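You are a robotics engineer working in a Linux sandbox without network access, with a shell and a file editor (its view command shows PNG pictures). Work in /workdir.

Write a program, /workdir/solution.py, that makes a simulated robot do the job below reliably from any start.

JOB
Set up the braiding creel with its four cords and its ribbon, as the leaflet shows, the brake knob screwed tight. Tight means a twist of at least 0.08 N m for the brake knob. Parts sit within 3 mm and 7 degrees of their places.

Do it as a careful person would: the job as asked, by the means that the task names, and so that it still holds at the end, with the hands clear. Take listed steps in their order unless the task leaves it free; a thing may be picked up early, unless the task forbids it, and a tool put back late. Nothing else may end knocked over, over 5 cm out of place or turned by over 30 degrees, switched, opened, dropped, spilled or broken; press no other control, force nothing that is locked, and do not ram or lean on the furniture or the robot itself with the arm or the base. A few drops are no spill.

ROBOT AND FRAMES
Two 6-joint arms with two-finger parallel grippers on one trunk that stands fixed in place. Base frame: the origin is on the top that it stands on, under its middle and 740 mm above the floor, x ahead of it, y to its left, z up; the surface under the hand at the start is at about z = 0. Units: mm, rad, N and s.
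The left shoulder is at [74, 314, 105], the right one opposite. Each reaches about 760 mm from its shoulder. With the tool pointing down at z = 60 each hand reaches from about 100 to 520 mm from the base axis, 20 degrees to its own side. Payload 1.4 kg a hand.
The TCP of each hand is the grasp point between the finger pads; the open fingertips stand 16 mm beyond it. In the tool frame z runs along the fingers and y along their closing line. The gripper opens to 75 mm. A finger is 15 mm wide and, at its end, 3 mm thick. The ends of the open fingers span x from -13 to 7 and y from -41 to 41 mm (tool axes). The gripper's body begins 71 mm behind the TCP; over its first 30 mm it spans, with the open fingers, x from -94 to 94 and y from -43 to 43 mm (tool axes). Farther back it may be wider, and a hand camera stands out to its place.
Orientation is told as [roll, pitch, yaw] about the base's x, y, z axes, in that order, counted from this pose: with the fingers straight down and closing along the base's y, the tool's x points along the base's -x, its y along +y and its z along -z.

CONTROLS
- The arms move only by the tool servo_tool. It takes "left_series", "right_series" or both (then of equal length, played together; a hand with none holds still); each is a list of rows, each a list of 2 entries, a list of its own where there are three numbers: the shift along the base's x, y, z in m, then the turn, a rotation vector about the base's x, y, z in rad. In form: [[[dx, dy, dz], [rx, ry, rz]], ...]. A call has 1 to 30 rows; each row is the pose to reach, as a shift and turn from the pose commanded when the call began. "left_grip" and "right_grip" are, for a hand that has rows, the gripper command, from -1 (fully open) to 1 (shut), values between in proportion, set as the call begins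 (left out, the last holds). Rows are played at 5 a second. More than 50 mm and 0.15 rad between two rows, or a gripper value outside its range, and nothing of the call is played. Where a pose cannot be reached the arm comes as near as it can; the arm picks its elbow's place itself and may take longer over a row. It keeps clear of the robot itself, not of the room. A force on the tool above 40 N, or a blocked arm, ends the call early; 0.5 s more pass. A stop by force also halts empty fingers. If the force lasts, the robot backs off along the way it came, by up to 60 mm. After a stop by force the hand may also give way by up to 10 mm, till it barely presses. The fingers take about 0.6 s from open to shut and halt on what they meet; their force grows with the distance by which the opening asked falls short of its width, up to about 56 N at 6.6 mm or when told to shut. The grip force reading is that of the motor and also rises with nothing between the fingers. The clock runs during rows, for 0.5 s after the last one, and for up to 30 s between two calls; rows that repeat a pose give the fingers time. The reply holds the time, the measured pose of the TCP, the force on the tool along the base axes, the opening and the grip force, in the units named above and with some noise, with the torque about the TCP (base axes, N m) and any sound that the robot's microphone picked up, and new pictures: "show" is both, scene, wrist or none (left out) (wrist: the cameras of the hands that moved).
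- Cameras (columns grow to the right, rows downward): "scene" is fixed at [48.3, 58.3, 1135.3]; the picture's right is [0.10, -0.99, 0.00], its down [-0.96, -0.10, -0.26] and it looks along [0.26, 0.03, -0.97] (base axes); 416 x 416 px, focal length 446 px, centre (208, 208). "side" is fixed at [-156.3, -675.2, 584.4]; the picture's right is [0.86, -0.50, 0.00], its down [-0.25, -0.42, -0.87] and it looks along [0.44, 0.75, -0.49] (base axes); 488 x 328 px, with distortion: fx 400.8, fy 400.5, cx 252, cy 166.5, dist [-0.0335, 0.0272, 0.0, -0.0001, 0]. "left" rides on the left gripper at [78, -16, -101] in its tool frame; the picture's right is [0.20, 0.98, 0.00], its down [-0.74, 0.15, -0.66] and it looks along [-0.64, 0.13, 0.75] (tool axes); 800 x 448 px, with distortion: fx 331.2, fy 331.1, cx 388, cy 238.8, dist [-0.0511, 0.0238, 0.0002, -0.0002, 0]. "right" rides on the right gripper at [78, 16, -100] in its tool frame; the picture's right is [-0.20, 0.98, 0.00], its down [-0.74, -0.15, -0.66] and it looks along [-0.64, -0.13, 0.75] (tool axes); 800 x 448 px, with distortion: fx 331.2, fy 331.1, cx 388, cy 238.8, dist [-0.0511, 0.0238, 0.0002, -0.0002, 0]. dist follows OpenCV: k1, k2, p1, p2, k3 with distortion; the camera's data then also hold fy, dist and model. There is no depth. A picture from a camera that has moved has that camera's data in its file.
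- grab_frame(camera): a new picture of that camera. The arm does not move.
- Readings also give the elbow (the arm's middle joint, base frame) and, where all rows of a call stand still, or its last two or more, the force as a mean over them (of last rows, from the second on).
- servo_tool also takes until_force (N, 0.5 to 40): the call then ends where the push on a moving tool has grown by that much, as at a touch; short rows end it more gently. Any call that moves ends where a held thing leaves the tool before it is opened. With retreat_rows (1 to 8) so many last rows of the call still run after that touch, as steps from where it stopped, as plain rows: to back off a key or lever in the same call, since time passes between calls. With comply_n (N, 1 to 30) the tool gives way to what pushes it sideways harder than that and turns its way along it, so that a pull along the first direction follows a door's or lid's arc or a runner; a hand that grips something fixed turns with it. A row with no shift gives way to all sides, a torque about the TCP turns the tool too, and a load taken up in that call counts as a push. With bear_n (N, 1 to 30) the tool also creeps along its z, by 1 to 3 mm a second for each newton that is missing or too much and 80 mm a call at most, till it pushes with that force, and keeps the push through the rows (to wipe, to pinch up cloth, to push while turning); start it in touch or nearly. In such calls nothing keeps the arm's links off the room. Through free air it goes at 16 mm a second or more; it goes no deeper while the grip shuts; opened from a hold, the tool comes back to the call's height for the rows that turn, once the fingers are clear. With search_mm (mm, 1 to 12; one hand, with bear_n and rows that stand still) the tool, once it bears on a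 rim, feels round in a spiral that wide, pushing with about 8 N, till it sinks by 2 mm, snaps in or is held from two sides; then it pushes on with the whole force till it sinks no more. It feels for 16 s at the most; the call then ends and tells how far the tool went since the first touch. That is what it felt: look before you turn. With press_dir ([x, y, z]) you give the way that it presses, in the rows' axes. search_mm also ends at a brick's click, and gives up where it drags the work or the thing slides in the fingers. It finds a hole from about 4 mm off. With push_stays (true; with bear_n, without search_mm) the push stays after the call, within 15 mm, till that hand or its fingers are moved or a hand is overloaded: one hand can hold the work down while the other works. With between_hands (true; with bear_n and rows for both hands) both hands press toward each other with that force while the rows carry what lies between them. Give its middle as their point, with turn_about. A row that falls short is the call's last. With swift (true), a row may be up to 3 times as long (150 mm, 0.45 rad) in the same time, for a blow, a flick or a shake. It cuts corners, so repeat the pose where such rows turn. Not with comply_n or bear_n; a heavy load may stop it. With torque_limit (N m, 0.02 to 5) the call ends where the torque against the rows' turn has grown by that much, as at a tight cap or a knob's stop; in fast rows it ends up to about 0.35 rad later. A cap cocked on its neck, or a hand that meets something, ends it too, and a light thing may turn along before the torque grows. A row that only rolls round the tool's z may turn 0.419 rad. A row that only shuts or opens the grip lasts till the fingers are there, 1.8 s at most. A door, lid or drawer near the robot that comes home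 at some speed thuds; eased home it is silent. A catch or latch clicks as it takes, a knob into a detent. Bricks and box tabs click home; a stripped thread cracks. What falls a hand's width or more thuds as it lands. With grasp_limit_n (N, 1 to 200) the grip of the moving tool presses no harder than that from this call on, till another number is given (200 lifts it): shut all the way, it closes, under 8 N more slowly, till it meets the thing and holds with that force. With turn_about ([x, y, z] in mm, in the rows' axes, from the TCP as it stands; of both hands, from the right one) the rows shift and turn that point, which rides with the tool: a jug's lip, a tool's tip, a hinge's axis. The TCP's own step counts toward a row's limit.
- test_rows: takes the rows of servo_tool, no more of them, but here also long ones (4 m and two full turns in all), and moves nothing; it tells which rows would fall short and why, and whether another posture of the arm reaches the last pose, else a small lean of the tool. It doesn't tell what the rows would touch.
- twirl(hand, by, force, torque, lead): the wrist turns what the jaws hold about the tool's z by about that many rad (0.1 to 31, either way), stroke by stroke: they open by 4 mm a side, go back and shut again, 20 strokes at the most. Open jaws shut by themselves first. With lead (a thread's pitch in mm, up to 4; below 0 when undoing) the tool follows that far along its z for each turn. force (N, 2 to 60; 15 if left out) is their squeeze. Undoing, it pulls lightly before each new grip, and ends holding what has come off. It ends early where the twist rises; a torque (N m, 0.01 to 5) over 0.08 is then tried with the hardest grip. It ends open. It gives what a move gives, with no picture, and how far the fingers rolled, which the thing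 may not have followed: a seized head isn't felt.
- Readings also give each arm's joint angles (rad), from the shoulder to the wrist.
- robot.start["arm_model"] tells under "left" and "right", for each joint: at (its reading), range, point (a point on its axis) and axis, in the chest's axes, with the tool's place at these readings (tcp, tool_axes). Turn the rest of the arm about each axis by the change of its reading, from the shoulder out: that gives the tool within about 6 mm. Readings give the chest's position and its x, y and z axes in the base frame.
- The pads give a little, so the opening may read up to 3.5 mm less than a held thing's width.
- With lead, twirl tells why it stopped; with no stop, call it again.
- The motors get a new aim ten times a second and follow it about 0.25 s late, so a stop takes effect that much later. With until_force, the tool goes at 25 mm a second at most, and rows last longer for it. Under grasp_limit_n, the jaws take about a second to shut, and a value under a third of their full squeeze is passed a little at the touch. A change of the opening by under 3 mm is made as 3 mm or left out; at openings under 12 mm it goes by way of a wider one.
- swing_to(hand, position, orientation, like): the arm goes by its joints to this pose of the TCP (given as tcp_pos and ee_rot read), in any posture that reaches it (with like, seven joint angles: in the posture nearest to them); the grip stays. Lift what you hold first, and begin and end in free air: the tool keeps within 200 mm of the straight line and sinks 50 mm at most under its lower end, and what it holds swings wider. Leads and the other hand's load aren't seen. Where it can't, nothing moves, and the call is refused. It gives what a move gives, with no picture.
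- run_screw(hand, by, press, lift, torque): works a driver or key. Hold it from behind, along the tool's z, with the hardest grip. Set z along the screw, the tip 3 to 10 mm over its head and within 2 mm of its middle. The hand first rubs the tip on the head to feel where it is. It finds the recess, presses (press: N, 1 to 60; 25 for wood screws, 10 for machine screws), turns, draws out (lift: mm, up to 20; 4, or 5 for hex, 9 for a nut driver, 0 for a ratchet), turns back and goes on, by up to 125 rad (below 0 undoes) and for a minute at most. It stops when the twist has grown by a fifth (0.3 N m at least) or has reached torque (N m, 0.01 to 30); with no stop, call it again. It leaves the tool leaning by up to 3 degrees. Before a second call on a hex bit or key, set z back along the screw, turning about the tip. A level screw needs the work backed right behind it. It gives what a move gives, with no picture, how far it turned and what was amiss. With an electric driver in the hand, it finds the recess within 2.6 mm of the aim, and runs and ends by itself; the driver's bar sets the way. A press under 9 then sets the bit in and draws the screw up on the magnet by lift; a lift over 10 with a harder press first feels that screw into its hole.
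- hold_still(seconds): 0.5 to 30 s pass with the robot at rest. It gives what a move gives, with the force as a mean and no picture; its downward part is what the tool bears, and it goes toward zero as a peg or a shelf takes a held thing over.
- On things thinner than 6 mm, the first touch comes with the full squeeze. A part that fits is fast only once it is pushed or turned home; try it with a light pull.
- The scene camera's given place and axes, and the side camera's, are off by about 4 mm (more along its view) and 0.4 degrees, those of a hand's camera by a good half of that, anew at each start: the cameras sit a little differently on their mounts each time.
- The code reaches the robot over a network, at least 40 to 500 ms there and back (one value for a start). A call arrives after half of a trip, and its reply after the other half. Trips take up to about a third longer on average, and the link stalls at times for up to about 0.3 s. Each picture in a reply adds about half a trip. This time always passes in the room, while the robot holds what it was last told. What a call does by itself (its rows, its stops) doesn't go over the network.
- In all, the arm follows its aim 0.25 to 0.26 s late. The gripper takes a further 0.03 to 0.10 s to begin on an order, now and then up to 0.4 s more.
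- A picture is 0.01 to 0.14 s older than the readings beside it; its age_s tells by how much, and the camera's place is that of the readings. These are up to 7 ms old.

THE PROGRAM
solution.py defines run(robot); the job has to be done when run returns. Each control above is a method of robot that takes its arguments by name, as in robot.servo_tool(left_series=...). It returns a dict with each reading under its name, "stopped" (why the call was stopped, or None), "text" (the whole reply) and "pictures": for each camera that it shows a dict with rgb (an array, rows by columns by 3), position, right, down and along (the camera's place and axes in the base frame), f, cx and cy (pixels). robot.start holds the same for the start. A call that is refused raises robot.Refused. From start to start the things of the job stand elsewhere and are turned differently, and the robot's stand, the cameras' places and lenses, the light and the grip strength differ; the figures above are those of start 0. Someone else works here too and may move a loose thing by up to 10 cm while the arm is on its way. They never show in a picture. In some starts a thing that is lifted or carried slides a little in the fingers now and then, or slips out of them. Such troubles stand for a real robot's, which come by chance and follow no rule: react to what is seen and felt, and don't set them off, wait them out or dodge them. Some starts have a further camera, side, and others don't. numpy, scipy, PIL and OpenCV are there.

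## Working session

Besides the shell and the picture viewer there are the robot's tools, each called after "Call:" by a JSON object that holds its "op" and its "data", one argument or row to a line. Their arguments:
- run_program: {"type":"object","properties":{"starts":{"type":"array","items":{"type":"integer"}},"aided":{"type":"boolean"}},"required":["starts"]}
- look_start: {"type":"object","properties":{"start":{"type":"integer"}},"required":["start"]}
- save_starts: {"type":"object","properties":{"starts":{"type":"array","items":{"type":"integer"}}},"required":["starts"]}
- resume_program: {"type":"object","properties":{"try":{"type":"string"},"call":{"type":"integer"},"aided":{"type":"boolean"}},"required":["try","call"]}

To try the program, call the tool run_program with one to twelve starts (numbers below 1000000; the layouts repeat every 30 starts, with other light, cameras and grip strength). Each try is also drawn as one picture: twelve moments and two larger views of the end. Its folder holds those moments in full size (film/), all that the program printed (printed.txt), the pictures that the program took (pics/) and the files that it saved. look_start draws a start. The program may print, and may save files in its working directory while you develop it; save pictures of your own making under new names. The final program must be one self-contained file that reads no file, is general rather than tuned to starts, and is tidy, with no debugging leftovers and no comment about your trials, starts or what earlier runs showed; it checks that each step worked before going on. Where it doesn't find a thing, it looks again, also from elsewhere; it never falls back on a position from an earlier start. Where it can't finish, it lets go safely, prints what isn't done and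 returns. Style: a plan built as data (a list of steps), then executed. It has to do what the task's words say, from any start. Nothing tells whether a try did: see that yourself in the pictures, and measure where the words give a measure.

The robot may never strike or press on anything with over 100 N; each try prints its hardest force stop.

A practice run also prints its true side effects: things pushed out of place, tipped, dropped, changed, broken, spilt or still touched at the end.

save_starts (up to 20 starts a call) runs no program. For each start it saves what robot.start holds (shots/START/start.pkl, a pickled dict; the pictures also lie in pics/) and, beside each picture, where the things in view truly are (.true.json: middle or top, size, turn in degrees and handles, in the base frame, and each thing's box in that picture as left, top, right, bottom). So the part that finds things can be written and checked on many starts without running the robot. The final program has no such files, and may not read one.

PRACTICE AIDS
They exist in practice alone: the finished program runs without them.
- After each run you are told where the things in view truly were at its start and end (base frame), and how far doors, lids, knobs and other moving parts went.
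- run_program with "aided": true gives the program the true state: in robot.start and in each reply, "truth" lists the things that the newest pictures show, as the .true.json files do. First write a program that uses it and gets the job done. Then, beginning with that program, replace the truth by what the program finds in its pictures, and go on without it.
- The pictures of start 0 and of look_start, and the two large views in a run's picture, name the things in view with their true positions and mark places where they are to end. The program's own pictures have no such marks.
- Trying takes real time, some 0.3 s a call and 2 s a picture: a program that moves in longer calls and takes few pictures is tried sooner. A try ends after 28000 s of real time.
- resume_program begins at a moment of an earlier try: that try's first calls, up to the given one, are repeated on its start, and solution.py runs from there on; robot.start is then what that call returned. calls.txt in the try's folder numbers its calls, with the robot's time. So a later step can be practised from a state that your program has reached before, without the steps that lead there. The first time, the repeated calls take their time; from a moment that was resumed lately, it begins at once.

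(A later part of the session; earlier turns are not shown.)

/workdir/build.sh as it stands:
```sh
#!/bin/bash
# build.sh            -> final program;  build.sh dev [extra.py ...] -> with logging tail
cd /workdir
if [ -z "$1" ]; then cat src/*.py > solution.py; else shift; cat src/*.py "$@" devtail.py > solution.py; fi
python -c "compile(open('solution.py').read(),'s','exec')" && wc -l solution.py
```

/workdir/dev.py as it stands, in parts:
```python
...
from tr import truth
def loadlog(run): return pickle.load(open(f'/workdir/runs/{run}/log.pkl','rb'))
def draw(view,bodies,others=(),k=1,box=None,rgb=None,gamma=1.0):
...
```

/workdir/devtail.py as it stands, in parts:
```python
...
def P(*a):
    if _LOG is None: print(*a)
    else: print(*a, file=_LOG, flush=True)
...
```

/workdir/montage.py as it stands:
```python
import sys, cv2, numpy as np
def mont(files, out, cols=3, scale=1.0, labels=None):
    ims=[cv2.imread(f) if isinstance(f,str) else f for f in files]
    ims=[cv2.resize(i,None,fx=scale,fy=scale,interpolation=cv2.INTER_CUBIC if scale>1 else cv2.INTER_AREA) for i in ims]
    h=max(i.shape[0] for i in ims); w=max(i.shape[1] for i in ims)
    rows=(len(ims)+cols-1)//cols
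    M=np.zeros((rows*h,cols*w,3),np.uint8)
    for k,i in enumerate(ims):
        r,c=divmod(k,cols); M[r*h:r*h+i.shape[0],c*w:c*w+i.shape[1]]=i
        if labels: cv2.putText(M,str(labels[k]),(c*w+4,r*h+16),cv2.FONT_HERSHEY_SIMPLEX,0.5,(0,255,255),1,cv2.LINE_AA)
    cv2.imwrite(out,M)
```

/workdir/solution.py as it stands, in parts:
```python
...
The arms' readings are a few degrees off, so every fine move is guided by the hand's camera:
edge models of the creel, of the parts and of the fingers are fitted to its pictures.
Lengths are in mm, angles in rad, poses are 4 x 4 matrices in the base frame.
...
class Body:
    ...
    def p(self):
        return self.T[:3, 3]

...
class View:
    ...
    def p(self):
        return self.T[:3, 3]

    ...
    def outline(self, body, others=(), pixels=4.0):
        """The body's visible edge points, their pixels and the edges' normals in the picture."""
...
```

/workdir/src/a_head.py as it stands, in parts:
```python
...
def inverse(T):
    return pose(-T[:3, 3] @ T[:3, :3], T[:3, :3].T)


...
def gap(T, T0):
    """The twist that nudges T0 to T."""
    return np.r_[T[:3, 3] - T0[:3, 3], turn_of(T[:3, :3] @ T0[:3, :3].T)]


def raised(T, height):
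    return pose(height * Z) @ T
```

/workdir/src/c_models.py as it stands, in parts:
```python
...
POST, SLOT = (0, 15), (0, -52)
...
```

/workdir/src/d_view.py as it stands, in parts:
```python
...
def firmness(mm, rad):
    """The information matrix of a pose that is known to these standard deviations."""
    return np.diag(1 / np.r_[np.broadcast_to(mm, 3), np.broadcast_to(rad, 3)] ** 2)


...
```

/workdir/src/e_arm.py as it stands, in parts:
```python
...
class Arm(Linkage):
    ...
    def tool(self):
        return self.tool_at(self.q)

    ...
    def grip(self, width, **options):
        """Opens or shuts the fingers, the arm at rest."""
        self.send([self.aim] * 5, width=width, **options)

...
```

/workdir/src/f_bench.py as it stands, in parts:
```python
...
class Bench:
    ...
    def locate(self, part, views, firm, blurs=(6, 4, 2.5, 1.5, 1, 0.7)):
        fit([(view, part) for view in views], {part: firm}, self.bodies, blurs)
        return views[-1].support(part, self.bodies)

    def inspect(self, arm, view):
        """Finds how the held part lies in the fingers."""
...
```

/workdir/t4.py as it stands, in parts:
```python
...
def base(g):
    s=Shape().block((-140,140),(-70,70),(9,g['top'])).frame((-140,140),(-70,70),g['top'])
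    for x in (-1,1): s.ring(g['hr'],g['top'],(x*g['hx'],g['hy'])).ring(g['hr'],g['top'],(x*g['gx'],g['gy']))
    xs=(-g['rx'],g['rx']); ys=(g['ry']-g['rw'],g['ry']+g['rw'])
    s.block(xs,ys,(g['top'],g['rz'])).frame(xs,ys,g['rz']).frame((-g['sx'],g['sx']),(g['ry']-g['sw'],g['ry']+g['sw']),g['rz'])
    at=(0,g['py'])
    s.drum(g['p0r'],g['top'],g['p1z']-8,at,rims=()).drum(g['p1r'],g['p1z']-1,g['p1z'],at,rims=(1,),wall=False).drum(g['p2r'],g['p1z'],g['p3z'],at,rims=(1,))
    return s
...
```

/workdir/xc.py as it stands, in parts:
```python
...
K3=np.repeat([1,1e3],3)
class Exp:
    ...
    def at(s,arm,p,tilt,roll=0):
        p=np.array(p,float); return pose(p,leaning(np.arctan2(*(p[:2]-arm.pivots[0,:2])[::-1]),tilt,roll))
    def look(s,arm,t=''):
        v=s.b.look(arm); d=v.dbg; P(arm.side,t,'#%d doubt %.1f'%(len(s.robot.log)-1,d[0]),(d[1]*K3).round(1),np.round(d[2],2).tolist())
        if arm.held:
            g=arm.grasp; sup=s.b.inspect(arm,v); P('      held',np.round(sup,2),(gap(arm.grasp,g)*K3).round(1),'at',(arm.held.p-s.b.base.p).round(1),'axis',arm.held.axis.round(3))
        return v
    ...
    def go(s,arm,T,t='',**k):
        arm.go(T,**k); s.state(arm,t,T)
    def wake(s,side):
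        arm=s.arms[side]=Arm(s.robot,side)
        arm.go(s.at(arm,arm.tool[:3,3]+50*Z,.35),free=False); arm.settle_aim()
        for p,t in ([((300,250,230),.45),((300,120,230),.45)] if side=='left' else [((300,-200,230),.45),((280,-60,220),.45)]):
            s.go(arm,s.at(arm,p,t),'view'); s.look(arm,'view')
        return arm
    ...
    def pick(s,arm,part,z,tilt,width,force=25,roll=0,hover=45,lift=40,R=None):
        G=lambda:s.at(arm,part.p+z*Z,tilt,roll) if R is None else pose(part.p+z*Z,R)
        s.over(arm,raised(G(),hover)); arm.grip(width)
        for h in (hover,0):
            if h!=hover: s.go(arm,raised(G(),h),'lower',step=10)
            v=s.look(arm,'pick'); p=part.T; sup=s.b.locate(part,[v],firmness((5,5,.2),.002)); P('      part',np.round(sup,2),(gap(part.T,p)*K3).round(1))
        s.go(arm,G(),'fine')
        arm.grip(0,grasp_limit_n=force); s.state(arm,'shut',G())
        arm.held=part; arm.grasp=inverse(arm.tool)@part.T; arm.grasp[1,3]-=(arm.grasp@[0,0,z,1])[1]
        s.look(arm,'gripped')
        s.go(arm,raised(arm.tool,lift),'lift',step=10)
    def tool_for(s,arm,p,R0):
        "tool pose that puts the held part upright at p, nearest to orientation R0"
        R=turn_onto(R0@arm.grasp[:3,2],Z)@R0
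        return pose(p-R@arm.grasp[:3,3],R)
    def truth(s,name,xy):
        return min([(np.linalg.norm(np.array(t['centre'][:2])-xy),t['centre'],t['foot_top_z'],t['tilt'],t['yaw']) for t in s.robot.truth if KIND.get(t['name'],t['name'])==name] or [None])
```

```bash
cd /workdir; cat $(ls -d runs/*|tail -1)/dev.txt | sed 's/np.float64//g; s/  */ /g'
```

```text
 view #3 miss [ 1.5 1.1 -1. 0.6 2.9 -2.5] F [-0.8, 0.3, -1.8] M [-0.04, 0.0, 0.0] w 75.0 0.1 
left view #4 doubt 30.2 [ -1.8 -2.2 -1.2 -16. 3.6 20.7] [[0.95, 247.0], [0.79, 254.0]]
 view #5 miss [ 1.2 -1.8 0.2 -2.8 -0.4 -0.7] F [-1.2, 1.3, -1.9] M [0.01, 0.01, 0.02] w 75.0 0.0 
left view #6 doubt 4.9 [-0.3 0.8 -0.4 9.3 -0.6 -1.4] [[0.96, 156.0], [0.78, 265.0]]
 over #7 miss [ 0.3 0.8 0.2 6.4 8.3 -3. ] F [0.6, 0.6, 0.5] M [0.01, 0.02, 0.02] w 75.0 0.1 
 down #8 miss [ 0.2 0.4 -1.4 1.9 3.9 -2.5] F [1.0, 0.3, -0.1] M [0.04, 0.07, -0.05] w 75.0 0.1 
left pick #10 doubt 2.9 [ 1.2 0.9 -1.2 1.4 -4.6 -3.2] [[0.97, 85.0], [0.78, 498.0]]
 part [ 0.83 140. ] [ 0.5 1.1 -0. -0.4 0.8 -0. ]
 lower #11 miss [-0.6 -0.5 1.4 -3.6 -3.1 1.4] F [0.2, 0.3, 1.9] M [0.01, 0.02, -0.02] w 39.9 0.1 
left pick #12 doubt 1.3 [ 1.3 0.6 -0.6 0.8 -1.8 -1.3] [[0.87, 67.0], [0.75, 545.0]]
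 part [ 0.78 175. ] [ 0.1 0.1 -0.1 0.5 0.6 -0. ]
 fine #13 miss [ 0.5 0.3 0.7 -3.6 -2.2 -0.8] F [-0.2, 1.0, -0.3] M [-0.03, -0.05, 0.0] w 39.9 0.1 
 shut #14 miss [-0.2 1.3 0.6 0.5 2.1 0.2] F [-0.7, 1.3, -0.6] M [-0.01, 0.02, 0.0] w 8.8 32.6 
left gripped #15 doubt 1.0 [-0.4 -0.3 0.1 2.5 0.1 -0.2] [[0.91, 51.0], [0.74, 555.0]]
 held [ 0.93 97. ] [-0.6 -0.2 1.1 7.1 8.1 -2.2] at [-25.9 -95. 8. ] axis [ 0.012 -0.003 1. ]
 lift #16 miss [ 1. 0.6 -0.7 1.2 2.3 2.3] F [-0.7, 0.6, -0.7] M [0.01, -0.02, -0.04] w 8.8 32.7 [-25. -94.2 67.3]
 #17 miss [ 0.3 0.7 1.5 -3.7 -0.3 0.3] F [1.2, -0.2, 0.2] M [-0.03, -0.02, -0.05] w 8.8 32.7 [-125.6 -29.6 71.5]
 above #18 miss [-0.1 -0.6 0.2 1.6 1.5 5.3] F [-1.4, 0.0, -0.9] M [0.02, -0.03, 0.02] w 8.8 32.3 [-66.2 39.5 63.2]
left #19 doubt 2.3 [-0.2 -2.1 0.1 2.6 0.6 -0.1] [[0.9, 238.0], [0.93, 327.0]]
 held [ 0.69 109. ] [ -0.8 0.3 1.2 -6. -15.1 1.7] at [-64.8 37.4 62.9] axis [-0.016 -0.003 1. ]
=== offset [0, 0]
 near #20 miss [ 0.3 -0. -0.2 -0.3 -3.4 -7.3] F [0.1, -0.5, 0.8] M [0.0, 0.03, 0.02] w 8.8 32.3 [-65.5 39.9 42.8]
left #21 doubt 1.2 [ 0.3 -0.8 0.1 1.4 -1.2 1.3] [[0.86, 236.0], [0.93, 316.0]]
 held [ 0.73 106. ] [ -1.2 0.1 0.8 -2.5 -36.7 0.7] at [-63.6 39.1 42.5] axis [-0.039 0.012 0.999]
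 near #22 miss [-0.9 0.1 -0.2 -4. 2.3 0.7] F [-1.0, 0.2, -0.8] M [0.02, -0.04, 0.0] w 8.8 32.9 [-67.1 39.8 35.8]
left #23 doubt 1.0 [-0. -0.5 0.1 -0.1 1.4 3.2] [[0.86, 236.0], [0.92, 308.0]]
 held [ 0.77 106. ] [ 1.1 -0.5 -0.2 17.5 38.7 -5. ] at [-68.3 39.5 35.8] axis [0.045 0.005 0.999]
truth ((2.23606797749979), [272.0, 201.0, 80.0], [37.0, 123.0], 2, 101.0)
 in -4 #24 miss [-1.1 0.2 2. -0.3 5.3 3.6] F [0.5, -0.2, 2.4] M [0.02, 0.05, -0.02] w 8.8 32.4 [-67.5 40.2 30.9]
 in -10 #25 miss [-1. 0.4 7.4 -0.2 2.9 1.9] F [-1.4, -0.1, 11.2] M [0.02, 0.18, 0.03] w 8.8 33.2 [-67.2 40.4 30.4]
left #26 doubt 1.0 [-0.7 0.3 0.3 -1.4 -0.7 3.4] [[0.84, 237.0], [0.92, 313.0]]
 held [ 0.85 95. ] [ 0.1 0.1 -0.1 -5.3 2.7 1.6] at [-67.8 41. 31. ] axis [ 0.002 -0.005 1. ]
truth ((3.605551275463989), [271.0, 202.0, 75.0], [33.0, 117.0], 0, 101.0)
 out #27 miss [-0.8 1. -1. 4.1 1. -5.9] F [-1.0, 0.4, -2.4] M [0.0, -0.02, 0.03] w 8.8 32.2 [-66.9 41.2 57. ]
left #28 doubt 1.0 [ 0.2 -0.7 -0.3 1.8 -0.9 0.5] [[0.87, 235.0], [0.93, 327.0]]
 held [ 0.69 108. ] [ -0.6 0.3 0.5 -8.9 -15.1 2.5] at [-66.3 40.9 56.4] axis [-0.015 -0.007 1. ]
=== offset [1.5, 0]
 near #29 miss [ 0.2 0.2 0.3 -1.8 -5.2 -7.8] F [0.8, -0.1, 0.7] M [0.03, 0.03, 0.01] w 8.8 32.7 [-63.9 40. 43.3]
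left #30 doubt 0.9 [ 0.2 -0.2 0.2 0.5 0.6 0. ] [[0.86, 238.0], [0.94, 318.0]]
 held [ 0.72 108. ] [ -0.7 0.1 0.4 -2.2 -21.3 0.6] at [-63. 39.6 43.1] axis [-0.025 0.009 1. ]
 near #31 miss [-0.6 0.2 -1.4 1.9 -1.3 0.2] F [0.0, -0.9, 0.2] M [0.0, 0.02, -0.04] w 8.8 33.0 [-65. 40.4 34.6]
left #32 doubt 0.9 [ 0.1 -0.2 0.1 -1.3 1.3 0.6] [[0.86, 235.0], [0.92, 314.0]]
 held [ 0.78 107. ] [-0.3 -0.1 0.3 6.6 -7.5 -1.7] at [-64.8 39.8 34.2] axis [-0.003 0.01 1. ]
truth ((1.4142135623730951), [273.0, 201.0, 79.0], [37.0, 122.0], 2, 101.0)
 in -4 #33 miss [ 0.4 -0.3 0.6 1.6 -4.6 1.5] F [-0.6, 0.4, 1.0] M [-0.02, 0.04, -0.02] w 8.8 33.3 [-63.7 39.8 29.6]
 in -10 #34 miss [ 1.1 -0.9 -0.5 -3.8 -6.4 -4.9] F [-0.7, -1.1, 1.3] M [-0.04, -0.08, 0.0] w 8.8 32.7 [-62.9 38.8 22.5]
 in -17 #35 miss [ 1.1 -0.8 -0.3 -2.9 -2.5 1.6] F [0.2, -1.1, 1.0] M [-0.01, 0.01, -0.04] w 8.8 32.3 [-63.2 39. 15.7]
left #36 doubt 1.0 [-0.4 0.4 0.3 -0.9 0.2 -0.2] [[0.88, 238.0], [0.92, 311.0]]
 held [ 0.85 76. ] [ 1.3 -0.2 -0.6 3.9 42.3 -1.1] at [-64.9 39.6 16.2] axis [ 0.037 -0.01 0.999]
truth ((1.0), [275.0, 200.0, 61.0], [18.0, 103.0], 2, 102.0)
 out #37 miss [-0.3 1. -1.4 4.7 1.6 -5.5] F [-0.2, 0.4, -0.9] M [0.0, -0.02, 0.0] w 8.8 32.5 [-65. 41.3 56.6]
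left #38 doubt 1.5 [ 0.4 -0.6 -0.5 1.6 0.2 2.8] [[0.88, 237.0], [0.93, 332.0]]
 held [ 0.68 107. ] [-0.1 0. 0. -1.8 -5.1 0.5] at [-64.8 41.5 56.2] axis [-0.002 -0.008 1. ]
=== offset [0, 1.5]
 near #39 miss [-0.4 -0.6 0.3 -3.1 -1.2 -3. ] F [0.6, -1.4, -0.2] M [0.03, -0.02, -0.02] w 8.8 33.3 [-66.3 40.7 43.3]
left #40 doubt 0.9 [ 0.2 -0.3 0.1 1. -1.5 -1. ] [[0.84, 237.0], [0.93, 318.0]]
 held [ 0.72 108. ] [ -0.8 0.2 0.3 -6.2 -27.9 1.6] at [-64.6 40.1 43.5] axis [-0.032 0.009 0.999]
 near #41 miss [ 0.3 -0.3 0. -0.1 -2.1 -1.2] F [-0.2, 0.2, 0.0] M [0.04, 0.01, 0.05] w 8.8 32.6 [-65.5 41.2 36. ]
left #42 doubt 0.9 [ 0.1 -0.2 0.1 0.1 0.9 0.5] [[0.86, 237.0], [0.93, 311.0]]
 held [ 0.77 108. ] [-0. -0.1 -0. 4.6 0.4 -1.3] at [-65.6 41. 35.9] axis [0.001 0.004 1. ]
truth ((2.23606797749979), [273.0, 202.0, 81.0], [38.0, 123.0], 2, 101.0)
 in -4 #43 miss [-0.2 -0.1 1.4 2.1 -1. 4.7] F [-0.4, -0.2, 4.6] M [0.06, 0.06, -0.04] w 8.8 32.3 [-66.1 41.5 30.4]
 in -10 #44 miss [-0.7 0. 7.1 -0.7 -7.4 -1.2] F [-1.5, -0.6, 9.2] M [0.08, 0.1, 0.02] w 8.8 32.9 [-66.2 41.5 30.1]
left #45 doubt 0.8 [0.1 0.1 0.1 0.1 0.5 1.9] [[0.86, 236.0], [0.89, 313.0]]
 held [ 0.84 98. ] [ 0.5 -0.1 0. 1.8 16.5 -0.5] at [-66.3 41.8 30. ] axis [ 0.007 -0.004 1. ]
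truth ((3.605551275463989), [272.0, 203.0, 75.0], [33.0, 117.0], 1, 101.0)
 out #46 miss [-0.1 0.9 -0. 1.9 1.8 0.1] F [-0.4, 0.0, -1.0] M [0.01, -0.01, -0.02] w 8.8 32.4 [-66.3 42.5 58. ]
left #47 doubt 1.0 [-0.3 -0.8 -0.3 -1.2 0.7 1.6] [[0.87, 235.0], [0.93, 326.0]]
 held [ 0.71 108. ] [-0.3 0.1 0.1 -3.8 -7.8 1. ] at [-66.3 41.6 57.7] axis [-0.006 -0.001 1. ]
=== offset [-2.5, 0]
 near #48 miss [ 0.9 0.3 0.6 -1.8 -1.8 6.9] F [0.4, -0.3, 0.6] M [0.05, 0.01, 0.0] w 8.8 32.7 [-67.5 40.2 43.6]
left #49 doubt 0.9 [ 0. 0.3 0.2 1.6 -1. 1.9] [[0.87, 235.0], [0.93, 310.0]]
 held [ 0.73 106. ] [ -0.3 0. 0.1 -0.3 -12.2 0.1] at [-66.9 40.6 43.8] axis [-0.013 0.007 1. ]
 near #50 miss [ 0.5 0.9 0.4 1.2 -4.4 -2.5] F [0.2, -0.1, -0.1] M [0.01, 0.01, 0.01] w 8.8 33.4 [-67.7 41. 36.4]
left #51 doubt 0.8 [ 0.2 0.1 -0. -0.6 0.3 0.2] [[0.85, 234.0], [0.9, 311.0]]
 held [ 0.77 107. ] [ 1.1 -0.2 -0.4 6.3 36.9 -1.8] at [-68.6 41.2 36.3] axis [ 0.032 -0.01 0.999]
truth ((3.605551275463989), [271.0, 202.0, 81.0], [39.0, 124.0], 2, 101.0)
 in -4 #52 miss [-0.4 0.7 1.2 6.2 0.4 2.4] F [0.1, -0.1, 1.5] M [-0.05, 0.06, 0.0] w 8.8 32.3 [-68.9 41.2 30.2]
 in -10 #53 miss [-0.5 1. 6.7 0.7 -3.2 -1.5] F [-2.1, 0.8, 9.0] M [0.05, 0.11, 0.01] w 8.8 33.0 [-68.7 41.1 29.7]
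left #54 doubt 0.9 [-0.6 0.3 0.5 1. -0.7 -0.6] [[0.85, 235.0], [0.93, 314.0]]
 held [ 0.83 97. ] [-0. 0. -0.1 -1.1 -4. 0.3] at [-69.1 41.2 30.4] axis [-0.01 -0. 1. ]
truth ((5.385164807134504), [269.0, 202.0, 75.0], [33.0, 117.0], 0, 101.0)
 out #55 miss [ 0. -0.1 -0.5 -1.8 1.5 0.8] F [-2.0, -0.4, -2.0] M [0.0, -0.02, 0.02] w 8.8 32.2 [-68.6 39.7 57.5]
left #56 doubt 1.0 [ 0.1 -0.4 -0.2 -0.7 0.1 1.1] [[0.87, 233.0], [0.95, 318.0]]
 held [ 0.74 104. ] [ -1. 0.4 0.7 -12. -26.1 3.4] at [-67.2 39.2 56.9] axis [-0.027 0.002 1. ]
=== offset [0, -2.5]
 near #57 miss [-0.1 -0.6 0.3 -2.4 -4.2 -4.9] F [-1.1, -0.6, 0.5] M [0.01, 0.02, 0.02] w 8.8 32.1 [-65.8 36.7 43.3]
left #58 doubt 0.9 [ 0.2 0.2 -0. 0.5 0.2 -1.3] [[0.86, 234.0], [0.93, 311.0]]
 held [ 0.73 105. ] [-0.3 0. 0.3 0.1 -8.8 -0. ] at [-65.3 36.7 43. ] axis [-0.012 0.006 1. ]
 near #59 miss [-0.3 0.1 0.2 0.3 -4.1 0.2] F [0.4, -0.9, 1.3] M [0.0, 0.02, -0.04] w 8.8 32.3 [-66. 37.6 36.2]
left #60 doubt 0.8 [ 0.2 0.2 0.1 -0.7 0.9 -0.7] [[0.86, 234.0], [0.92, 308.0]]
 held [ 0.74 102. ] [-0.1 -0.1 0.1 6.3 -2. -1.7] at [-65.8 37.6 36.1] axis [-0.002 0.007 1. ]
truth ((2.23606797749979), [272.0, 199.0, 81.0], [39.0, 124.0], 2, 102.0)
 in -4 #61 miss [-0.6 1.1 0.5 0.9 2.6 7. ] F [-0.3, 0.3, 3.5] M [0.0, 0.09, -0.02] w 8.8 32.9 [-66.8 38.7 29.5]
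 in -10 #62 miss [-0.7 0.6 6.3 -1. 0.2 -1.7] F [-0.1, 0.2, 8.6] M [0.04, 0.1, -0.03] w 8.8 32.7 [-66.7 38.1 29.3]
left #63 doubt 0.8 [-0.3 0.5 0.2 1.9 -1.9 0.7] [[0.87, 234.0], [0.92, 309.0]]
 held [ 0.81 96. ] [ 0.6 -0.1 -0.3 3.9 18.4 -1. ] at [-67.4 39. 29.9] axis [ 0.018 -0.006 1. ]
truth ((2.23606797749979), [272.0, 199.0, 75.0], [32.0, 118.0], 3, 102.0)
 out #64 miss [-0.4 1. -0.2 3.2 7.9 2.9] F [-0.6, 0.4, -0.9] M [-0.02, -0.02, 0.0] w 8.8 32.9 [-67. 38.7 57.8]
left #65 doubt 1.0 [ 0.2 -0.2 -0.1 -1.4 0.8 1.9] [[0.88, 235.0], [0.93, 313.0]]
 held [ 0.8 103. ] [ -0.5 0.3 0.2 -9.2 -14.2 2.5] at [-66.6 38.7 57.8] axis [-0.007 -0.006 1. ]
=== offset [3.5, 0]
 near #66 miss [ 0.4 -0.6 0.8 3.3 -4.4 -3.1] F [0.0, 0.1, 1.6] M [0.0, -0.01, 0.03] w 8.8 32.7 [-61.8 39.6 43.8]
left #67 doubt 0.9 [ 0.1 -0.5 -0.1 0.3 -0.4 -0.2] [[0.86, 237.0], [0.93, 321.0]]
 held [ 0.77 107. ] [ 0.2 0. -0.3 -1.7 4. 0.5] at [-61.7 39.3 43.9] axis [-0.002 -0.007 1. ]
 near #68 miss [ 0.2 0.1 -0.2 1.9 -0.7 -7.6] F [1.7, -0.8, 1.1] M [-0.02, 0.02, 0.01] w 8.8 32.2 [-62.3 40.2 35.8]
left #69 doubt 0.8 [ 0.4 -0.3 -0.1 -0.1 -0.2 0. ] [[0.85, 238.0], [0.92, 312.0]]
 held [ 0.74 105. ] [-0.1 -0.3 0.1 8.4 -4.5 -2.3] at [-61.9 39.7 35.6] axis [-0.001 0.008 1. ]
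truth ((2.23606797749979), [276.0, 201.0, 81.0], [38.0, 123.0], 2, 102.0)
 in -4 #70 miss [ 1.1 -0.1 0.1 -1.1 1.3 3. ] F [0.1, 1.3, 0.8] M [0.05, 0.05, -0.03] w 8.8 32.8 [-61.5 39.8 29.1]
 in -10 #71 miss [ 0.1 -0.5 -0.1 -3.8 2.4 2.1] F [0.7, -0.7, 0.6] M [-0.06, 0.03, -0.03] w 8.8 32.6 [-62.6 39.2 22.9]
 in -17 #72 miss [-0.3 -1. 0.4 0.6 1.6 -4.6] F [0.3, 0.2, 1.7] M [0.02, 0.0, 0.03] w 8.8 32.6 [-62.9 39.1 16.4]
left #73 doubt 0.9 [-0.6 0. 0.2 -0.2 -0.1 -0.1] [[0.85, 238.0], [0.92, 314.0]]
 held [ 0.86 75. ] [ 0.2 0. 0.1 2.2 11.6 -0.6] at [-63.6 39.1 16.3] axis [ 0.013 -0.003 1. ]
truth ((2.0), [276.0, 200.0, 61.0], [19.0, 104.0], 2, 102.0)
 out #74 miss [-0.7 0.4 -1.2 5.5 5.3 0.7] F [0.4, 0.2, -0.8] M [-0.05, 0.01, 0.01] w 8.8 32.6 [-63.6 40.8 56.8]
left #75 doubt 1.1 [-0.1 -0.6 -0.2 0.3 0.6 2.2] [[0.88, 236.0], [0.92, 329.0]]
 held [ 0.77 104. ] [-0.1 0.2 -0.1 -7.3 -4.5 2. ] at [-63.7 40.7 56.8] axis [-0.001 -0.011 1. ]
cpu 5 s, 75 calls
```

```bash
cd /workdir; cat > replay.py <<'E'
import glob,pickle,cv2,numpy as np,os,sys
from montage import mont
class Refused(Exception): pass
class End(BaseException): pass
def rundir(run): return sorted(glob.glob(f'/workdir/runs/{run}*'))[-1]
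class Replay:
    Refused=Refused
    def __init__(s,run,stop=None):
        s.dir=rundir(run); s.L=pickle.load(open(s.dir+'/log.pkl','rb')); s.i=0; s.start=s.get(0); s.stop=stop
    def get(s,i):
        r=s.L[i][2]
        if isinstance(r,str): raise Refused(r)
        r=dict(r); r['pictures']={k:{**p,'rgb':cv2.imread(f'{s.dir}/pics/{i:03d}_{k}.png')[...,::-1].copy()} for k,p in r.get('pictures',{}).items()}
        return r
    def __getattr__(s,name):
        def call(**kw):
            s.i+=1
            if s.i>=len(s.L) or (s.stop and s.i>s.stop): raise End()
            if s.L[s.i][0]!=name or s.L[s.i][1].get('show')!=kw.get('show'): print('DIVERGED at',s.i,s.L[s.i][0],name); raise End()
            return s.get(s.i)
        return call
def load(files):
    G={'OFFLINE':1}
    for f in files: exec(compile(open(f).read(),f,'exec'),G)
    return G
def play(G,run,stop=None):
    R=G['_R']=Replay(run,stop)
    try: G['run'](R)
    except End: pass
    return R
def draw(view,bodies,others=(),k=1,box=None,gamma=.7,label=None):
    im=np.clip(getattr(view,'raw',view.rgb),0,255); im=(255*(im/255)**gamma).astype(np.uint8)[...,::-1]
    x0,y0,x1,y1=[int(v) for v in box] if box is not None else (0,0,*view.size)
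    x0=max(x0,0);y0=max(y0,0)
    im=cv2.resize(np.ascontiguousarray(im[y0:y1,x0:x1]),None,fx=k,fy=k,interpolation=cv2.INTER_CUBIC)
    for i,b in enumerate(bodies):
        _,uv,_=view.outline(b,others)
        for u in (uv-[x0,y0]+.5)*k-.5: cv2.circle(im,tuple((u*16).round().astype(int)),12 if k>1.5 else 6,[(0,255,0),(255,0,255),(0,255,255),(255,255,0)][i%4],-1,cv2.LINE_AA,4)
    if label is not None: cv2.putText(im,str(label),(4,16),0,.5,(0,255,255),1,cv2.LINE_AA)
    return im
def keepraw(G):
    V=G['View']; i0=V.__init__
    def init(s,p): i0(s,p); s.raw=p['rgb']; s.n=G['_R'].i if '_R' in G else 0
    V.__init__=init
E
cat > t13.py <<'E'
from replay import *
G=load([rundir('013')+'/solution.py']); keepraw(G); G['P']=lambda *a:None
ims=[]; B=G['Bench']; i0=B.inspect
def insp(s,arm,v):
    r=i0(s,arm,v)
    if v.n in (15,21,26): 
        ims.append(draw(v,[],(),4.5,(320,50,450,250),label=v.n)); ims.append(draw(v,[arm.held,s.base],s.bodies,4.5,(320,50,450,250)))
    return r
B.inspect=insp
play(G,'013',30); mont([ims[i] for i in (0,2,3)],'v/a.png',3)
E
python t13.py
```

```text
~~~~~~~~~~~~~~^^^^^^^^^^^
  File "/workdir/runs/013_start12/solution.py", line 823, in call
    try: rep = getattr(s.r, name)(**kw)
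               ~~~~~~~~~~~~~~~~~~^^^^^^
  File "/workdir/replay.py", line 20, in call
    return s.get(s.i)
           ~~~~~^^^^^
  File "/workdir/replay.py", line 13, in get
    r=dict(r); r['pictures']={k:{**p,'rgb':cv2.imread(f'{s.dir}/pics/{i:03d}_{k}.png')[...,::-1].copy()} for k,p in r.get('pictures',{}).items()}
                                           ~~~~~~~~~~~~~~~~~~~~~~~~~~~~~~~~~~~~~~~~~~~^^^^^^^^^^
TypeError: 'NoneType' object is not subscriptable
[ WARN:0@1.083] global loadsave.cpp:275 findDecoder imread_('/workdir/runs/013_start12/pics/004_left.png'): can't open/read file: check file path/integrity
Traceback (most recent call last):
  File "/workdir/t13.py", line 10, in <module>
    play(G,'013',30); mont([ims[i] for i in (0,2,3)],'v/a.png',3)
                            ~~~^^^
IndexError: list index out of range
```

View /workdir/v/a.png

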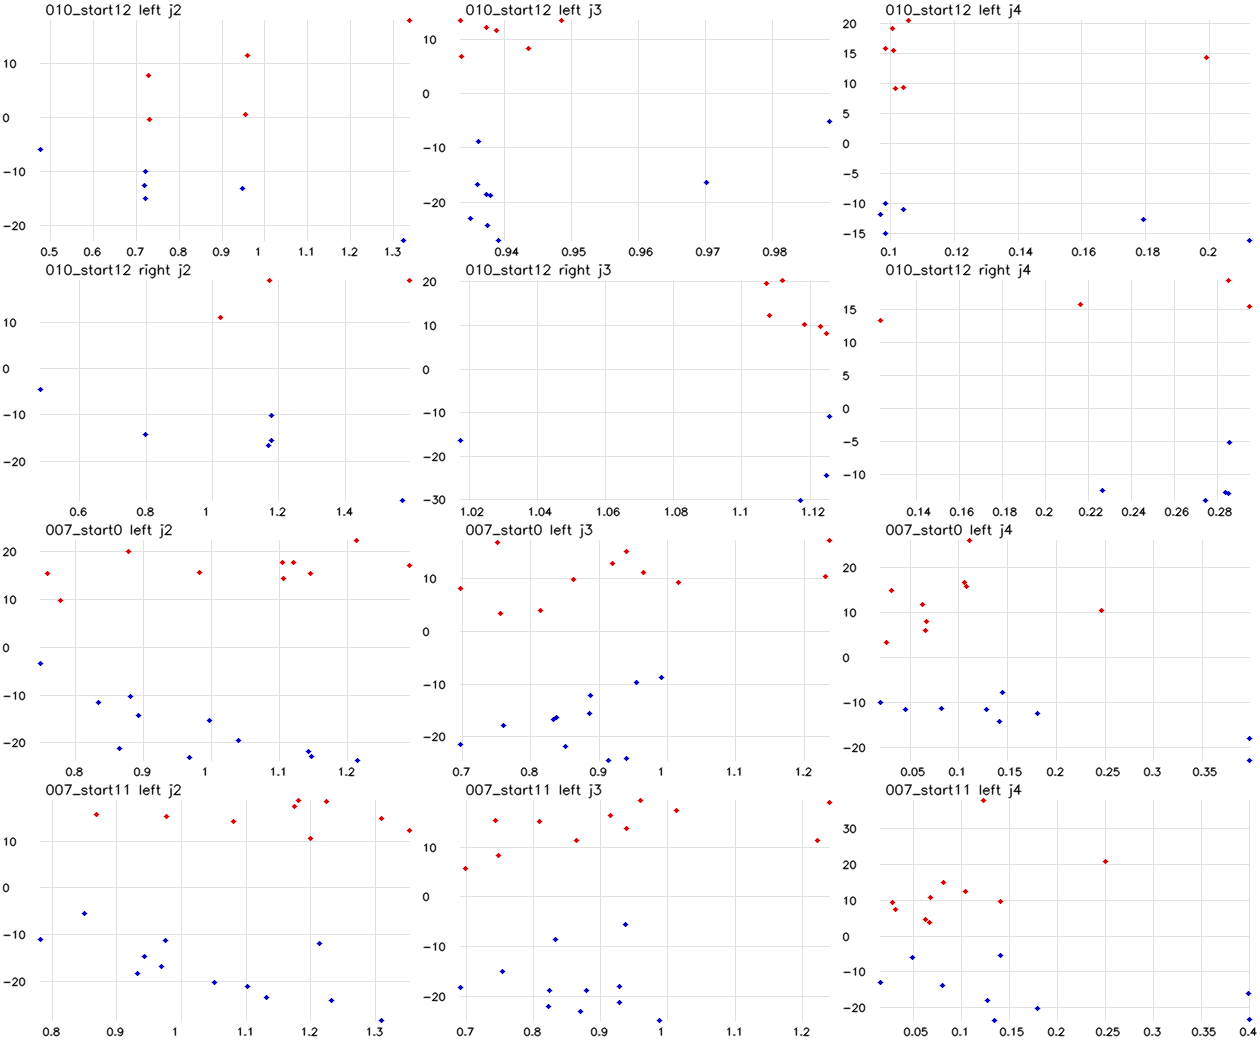

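```bash
cd /workdir; ls runs/013_start12/pics | grep png | head -12 | tr '\n' ' '; ls runs/013_start12/pics | grep png | tail -3; cat runs/013_start12/pics/003_left.json 2>/dev/null | head -30; head -5 runs/013_start12/calls.txt; du -sh runs; df -h /workdir | tail -1
```

```text
000_left.png 000_right.png 000_scene.png 000_side.png 005_left.png 008_left.png 013_left.png 015_left.png 019_left.png 024_left.png 027_left.png 029_left.png 087_left.png
092_left.png
095_left.png
1 4.3 s servo_tool
2 5.3 s swing_to
3 8.7 s servo_tool
4 9.6 s servo_tool
5 12.4 s servo_tool
314M	runs
/dev/vda        252G  1.9G   80G   3% /
```

```bash
cd /workdir; python - <<'E'
s=open('replay.py').read()
s=s.replace("s.i=0; s.start=s.get(0); s.stop=stop","""s.i=0; s.stop=stop; s.files={}
        for cam in ('left','right','scene','side'):
            F=sorted(glob.glob(f'{s.dir}/pics/*_{cam}.png'),key=lambda f:int(os.path.basename(f).split('_')[0]))
            I=[i for i,l in enumerate(s.L) if isinstance(l[2],dict) and cam in l[2].get('pictures',{})]
            if len(F)!=len(I): print('pictures',cam,len(F),len(I))
            s.files.update({(i,cam):f for i,f in zip(I,F)})
        s.start=s.get(0)""")
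s=s.replace("cv2.imread(f'{s.dir}/pics/{i:03d}_{k}.png')","cv2.imread(s.files[i,k])")
open('replay.py','w').write(s)
E
python t13.py
```

```text
(no output)
```

View /workdir/v/a.png

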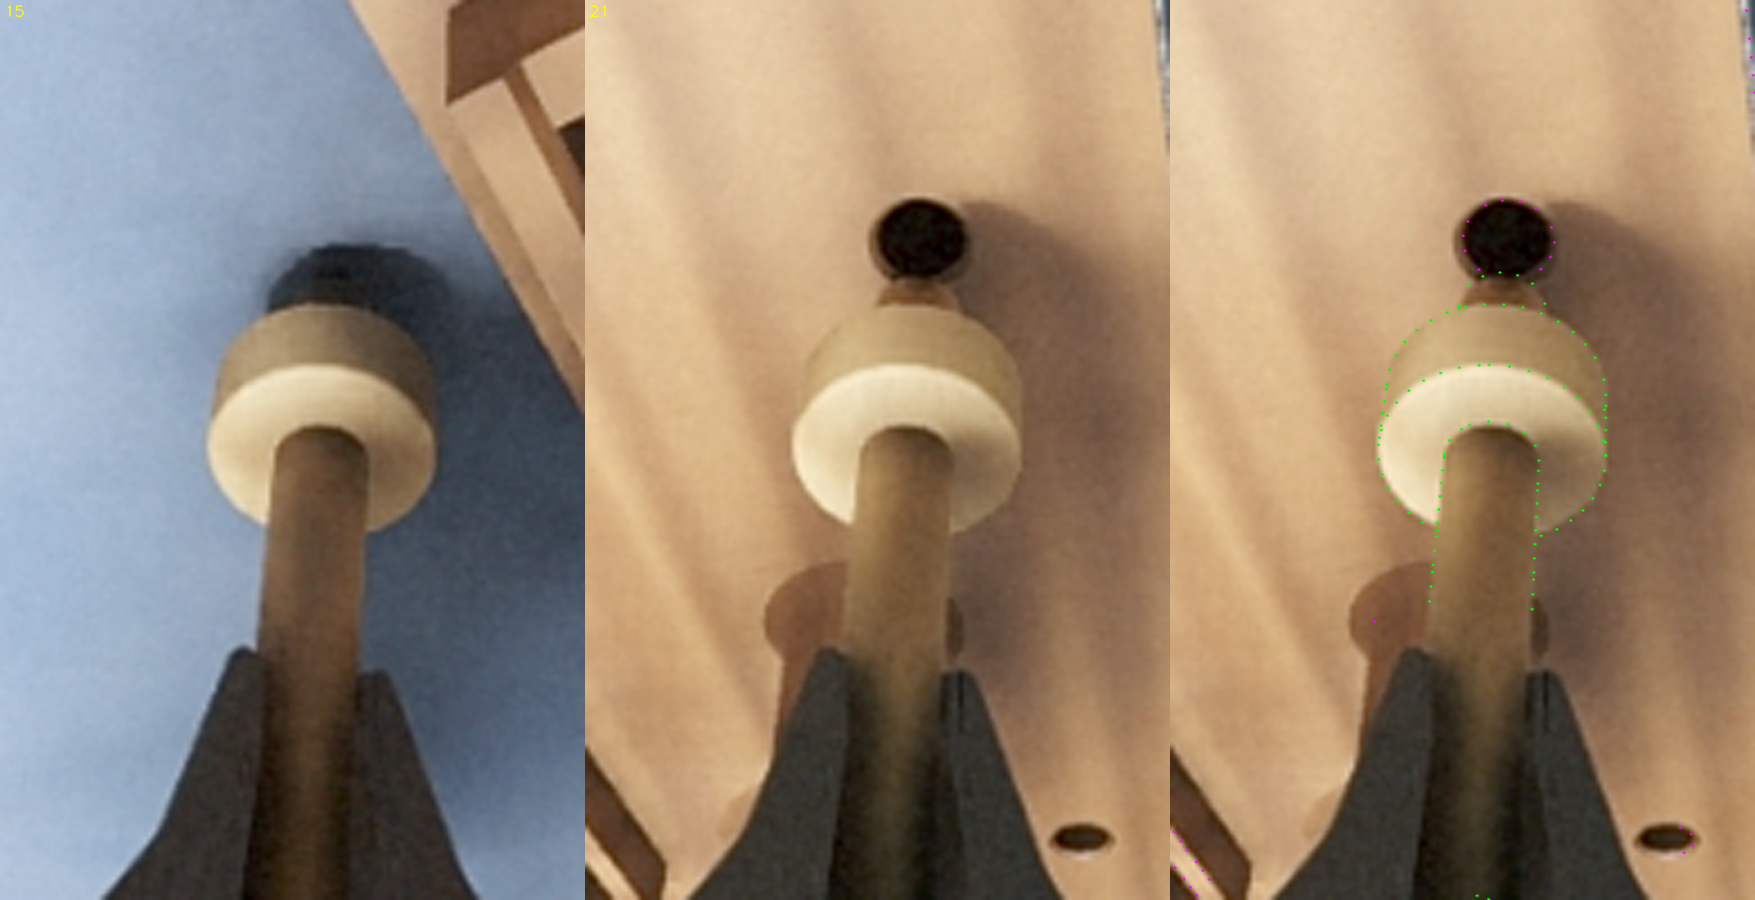

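```bash
cd /workdir; python - <<'E'
s=open('xc.py').read()
s=s.replace("""            g=arm.grasp; sup=s.b.inspect(arm,v); P(""","""            g=arm.grasp; tool=v.T@inverse(arm.mount); arm.held.T=tool@g
            if foot is not None: arm.held.T[2,3]=foot
            sup=s.b.locate(arm.held,[v],firmness((3,3,.1),.002) if foot is not None else firmness((.001,.001,.001),.00001),(3,2,1,.7)); arm.grasp=inverse(tool)@arm.held.T; P(""")
s=s.replace("def look(s,arm,t=''):","def look(s,arm,t='',foot=None):")
s=s.replace("s.look(arm,'gripped')","s.look(arm,'gripped',part.p[2]); P('truth',s.truth(part.kind,part.p[:2]))")
s+='''    def release(s,arm,width,up=45):
        part=arm.held; part.T=arm.tool@arm.grasp; arm.grip(width); arm.held=None
        s.go(arm,raised(arm.tool,up),'away',step=10,free=False)
        v=s.look(arm,'after'); p=part.T; sup=s.b.locate(part,[v],firmness((3,3,.5),.005)); P('      part',np.round(sup,2),(gap(part.T,p)*K3).round(1),(part.p-s.b.base.p).round(1),'truth',s.truth(part.kind,part.p[:2]))
    def put(s,arm,p,R0,width):
        s.go(arm,s.tool_for(arm,p+25*Z,R0),'above'); s.look(arm)
        s.go(arm,s.tool_for(arm,p-1*Z,R0),'set',step=4,free=False); s.release(arm,width)
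    def insert(s,arm,xy,entry,final,R0,off=(0,0),test=7):
        F=lambda z:s.tool_for(arm,np.r_[xy+off,z],R0); foot=lambda:(arm.tool@arm.grasp)[2,3]
        s.go(arm,F(entry+25),'above'); s.look(arm)
        for k in range(3):
            s.go(arm,F(entry+10),'near',step=5); s.go(arm,F(entry+3),'near',step=3); s.look(arm); P('truth',s.truth(arm.held.kind,xy))
            s.go(arm,F(entry-test),'in',step=3,free=False)
            if foot()<entry-test+3.5: break
            s.look(arm,'stuck'); P('truth',s.truth(arm.held.kind,xy)); off=np.zeros(2)
        else: return False
        s.go(arm,F(final-1),'home',step=4,free=False); s.look(arm); P('truth',s.truth(arm.held.kind,xy))
        return True
'''
open('xc.py','w').write(s)
E
cat > e4.py <<'E'

def main(robot):
    x=Exp(robot); L=x.wake('left'); b=x.b.base.p
    x.go(L,x.at(L,(200,380,200),.3)); R=x.wake('right')
    spots={'ribbon bobbin':(225,10),'brake disc':(300,-15),'brake knob':(380,10)}
    for kind,w in (('ribbon bobbin',72),('brake disc',60),('brake knob',55)):
        P('=====',kind); part=x.part(kind,(0,0)); x.pick(R,part,17.5,0,w,lift=50)
        p=np.r_[spots[kind],9]; R0=x.at(R,p,0)[:3,:3]
        x.go(R,x.tool_for(R,p+90*Z,R0)); x.put(R,p,R0,w); x.go(R,raised(R.tool,50))
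    x.go(R,x.at(R,(250,-350,180),.3))
    post=b[:2]+POST; R0=x.at(L,np.r_[post,0],0)[:3,:3]
    for kind,w,z in (('ribbon bobbin',72,73),('brake disc',60,91),('brake knob',55,102)):
        P('=====',kind); part=x.part(kind,(0,0))
        x.go(L,x.at(L,(260,100,200),.3)); x.go(L,x.at(L,part.p+130*Z,.1)); x.pick(L,part,17.5,0,w,lift=110)
        x.go(L,x.tool_for(L,np.r_[(part.p[:2]+post)/2+[-30,0],140],R0))
        if kind!='brake knob':
            if not x.insert(L,post,113,z,R0): return
            x.release(L,w,up=30)
        else:
            x.insert(L,post,113,112,R0,test=3)
E
./build.sh dev xc.py e4.py
```

```text
865 solution.py
```

Call:
{"op": "run_program", "data": {
  "starts": [0],
  "aided": true
}}

```text
start 0: the program ran to its end; ended at 41 s after 23 calls; force stops 0; side effects: cr reel is still touched; picture: runs/014_start0/film.png
truly, at the start (base frame, mm): creel base middle [390.0, 160.0, 61.0], turned 0.0 degrees; creel spindle middle [448.0, 512.0, 51.0], turned -178.0 degrees; cord bobbin middle [518.0, 498.0, 34.0], turned 35.0 degrees; creel spindle middle [513.0, 261.0, 51.0], turned 5.0 degrees; cord bobbin middle [319.0, 451.0, 34.0], turned 63.0 degrees; creel spindle middle [531.0, 390.0, 51.0], turned 6.0 degrees; cord bobbin middle [252.0, 353.0, 34.0], turned -113.0 degrees; creel spindle middle [500.0, 300.0, 52.0], turned -90.0 degrees; cord bobbin middle [352.0, 329.0, 34.0], turned -115.0 degrees; ribbon bobbin middle [377.0, -237.0, 18.0], turned 137.0 degrees; brake disc middle [343.0, -316.0, 15.0], turned -96.0 degrees; guide comb middle [460.0, -175.0, 36.0], turned -90.0 degrees; brake knob middle [526.0, -189.0, 20.0], turned 92.0 degrees; napkin middle [325.0, 663.0, 19.0], its own corners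 [[330.0, 776.0, 1.0], [367.0, 684.0, 1.0], [285.0, 569.0, 1.0], [240.0, 722.0, 1.0]], 33% lying open; blue work board middle [390.0, 100.0, 13.0], turned -90.0 degrees
truly, at the end (base frame, mm): creel base middle [390.0, 160.0, 61.0], turned 0.0 degrees; creel spindle middle [448.0, 512.0, 51.0], turned -178.0 degrees; cord bobbin middle [518.0, 498.0, 34.0], turned 35.0 degrees; creel spindle middle [513.0, 261.0, 51.0], turned 5.0 degrees; cord bobbin middle [319.0, 451.0, 34.0], turned 63.0 degrees; creel spindle middle [531.0, 390.0, 51.0], turned 6.0 degrees; cord bobbin middle [252.0, 353.0, 34.0], turned -113.0 degrees; creel spindle middle [500.0, 300.0, 52.0], turned -90.0 degrees; cord bobbin middle [352.0, 329.0, 34.0], turned -115.0 degrees; ribbon bobbin middle [378.0, -236.0, 66.0], turned 136.0 degrees; brake disc middle [343.0, -316.0, 15.0], turned -96.0 degrees; guide comb middle [460.0, -175.0, 36.0], turned -90.0 degrees; brake knob middle [526.0, -189.0, 20.0], turned 92.0 degrees; blue work board middle [390.0, 100.0, 13.0], turned -90.0 degrees; napkin middle [325.0, 663.0, 19.0], its own corners [[330.0, 776.0, 1.0], [367.0, 684.0, 1.0], [285.0, 569.0, 1.0], [240.0, 722.0, 1.0]], 33% lying open; leaflet middle [674.0, 98.0, 133.0], turned -90.0 degrees
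Traceback (most recent call last):
  File "solution.py", line 860, in run
    try: (globals().get('main') or _run)(px)
         ~~~~~~~~~~~~~~~~~~~~~~~~~~~~~~~^^^^
  File "solution.py", line 818, in main
    x.go(R,x.tool_for(R,p+90*Z,R0)); x.put(R,p,R0,w); x.go(R,raised(R.tool,50))
    ~~~~^^^^^^^^^^^^^^^^^^^^^^^^^^^
  File "solution.py", line 765, in go
    arm.go(T,**k); s.state(arm,t,T)
    ~~~~~~^^^^^^^
  File "solution.py", line 663, in go
    raise Trouble(f"the {self.side} arm cannot reach there")
<run_path>.Trouble: the right arm cannot reach there
```

```bash
cd /workdir; cat > last.sh <<'E'
#!/bin/bash
cat $(ls -d /workdir/runs/${1}*|tail -1)/dev.txt | sed 's/np.float64//g; s/  */ /g'
E
chmod +x last.sh; ./last.sh | grep -v "^ *\(view\|over\|down\|lower\) #" | cut -c1-170
```

```text
left view #4 doubt 30.2 [ 1.1 1.2 -2.1 57.4 17.8 -13. ] [[0.92, 222.0], [0.85, 298.0]]
left view #6 doubt 4.8 [ 0.5 3.9 0.6 12.2 -0.5 -2.1] [[0.93, 187.0], [0.77, 340.0]]
 #7 miss [-1. -0.7 -2.6 -1.5 7.1 -0.3] F [0.0, -1.1, 0.3] M [0.02, -0.01, 0.01] w 75.0 0.0 
right view #11 doubt 30.4 [ -10.1 12.4 -1. 56.8 -108.4 -21.5] [[0.94, 170.0], [0.78, 231.0]]
right view #13 doubt 5.1 [-3.7 5.1 -8.2 -8.9 -1.2 -5.4] [[0.92, 173.0], [0.83, 302.0]]
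===== ribbon bobbin
right pick #17 doubt 4.3 [ -3.2 0.6 -0.9 -19.2 -5.4 -3.7] [[0.92, 82.0], [0.0, 0.0]]
 part [ 0.95 216. ] [ 0.4 3.2 0.3 -1.4 0.7 -0. ]
right pick #19 doubt 3.2 [-0.2 -0.7 -1. -1.3 -6.2 -1. ] [[0.99, 61.0], [0.0, 0.0]]
 part [ 0.93 283. ] [ 0.6 0.4 -0.1 -3.8 0.6 0. ]
 fine #20 miss [-0.3 -0.1 0.4 -3.2 -1.9 3.3] F [-2.0, 0.0, -0.6] M [-0.04, 0.01, -0.03] w 72.0 0.0 
 shut #21 miss [-0.2 0.9 0.4 1.8 -0.6 1.3] F [-1.8, 0.4, -0.5] M [0.0, -0.03, 0.01] w 54.6 21.4 
right gripped #22 doubt 2.5 [-0.3 -0.3 -0.7 1.9 -3.2 -1.4] [[0.91, 76.0], [0.0, 0.0]]
 held [ 0.9 235. ] [ 0.4 -0.1 -0.3 2.1 2.3 0. ] at [ -12.5 -392.9 9.1] axis [-0. 0.006 1. ]
truth ((3.1778936250503085), [377.0, -236.0, 18.0], [9.0, 27.0], 0, 136.0)
 lift #23 miss [ 0.8 -1.4 -1.5 -1.1 6.2 -3.7] F [0.0, -1.2, -1.7] M [0.03, -0.04, -0.03] w 54.6 22.0 [ -11.8 -394.3 57.7]
Traceback (most recent call last):
 File "solution.py", line 860, in run
 try: (globals().get('main') or _run)(px)
 ~~~~~~~~~~~~~~~~~~~~~~~~~~~~~~~^^^^
 File "solution.py", line 818, in main
 x.go(R,x.tool_for(R,p+90*Z,R0)); x.put(R,p,R0,w); x.go(R,raised(R.tool,50))
 ~~~~^^^^^^^^^^^^^^^^^^^^^^^^^^^
 File "solution.py", line 765, in go
 arm.go(T,**k); s.state(arm,t,T)
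 ~~~~~~^^^^^^^
 File "solution.py", line 663, in go
 raise Trouble(f"the {self.side} arm cannot reach there")
<run_path>.Trouble: the right arm cannot reach there

cpu 2 s, 23 calls
```

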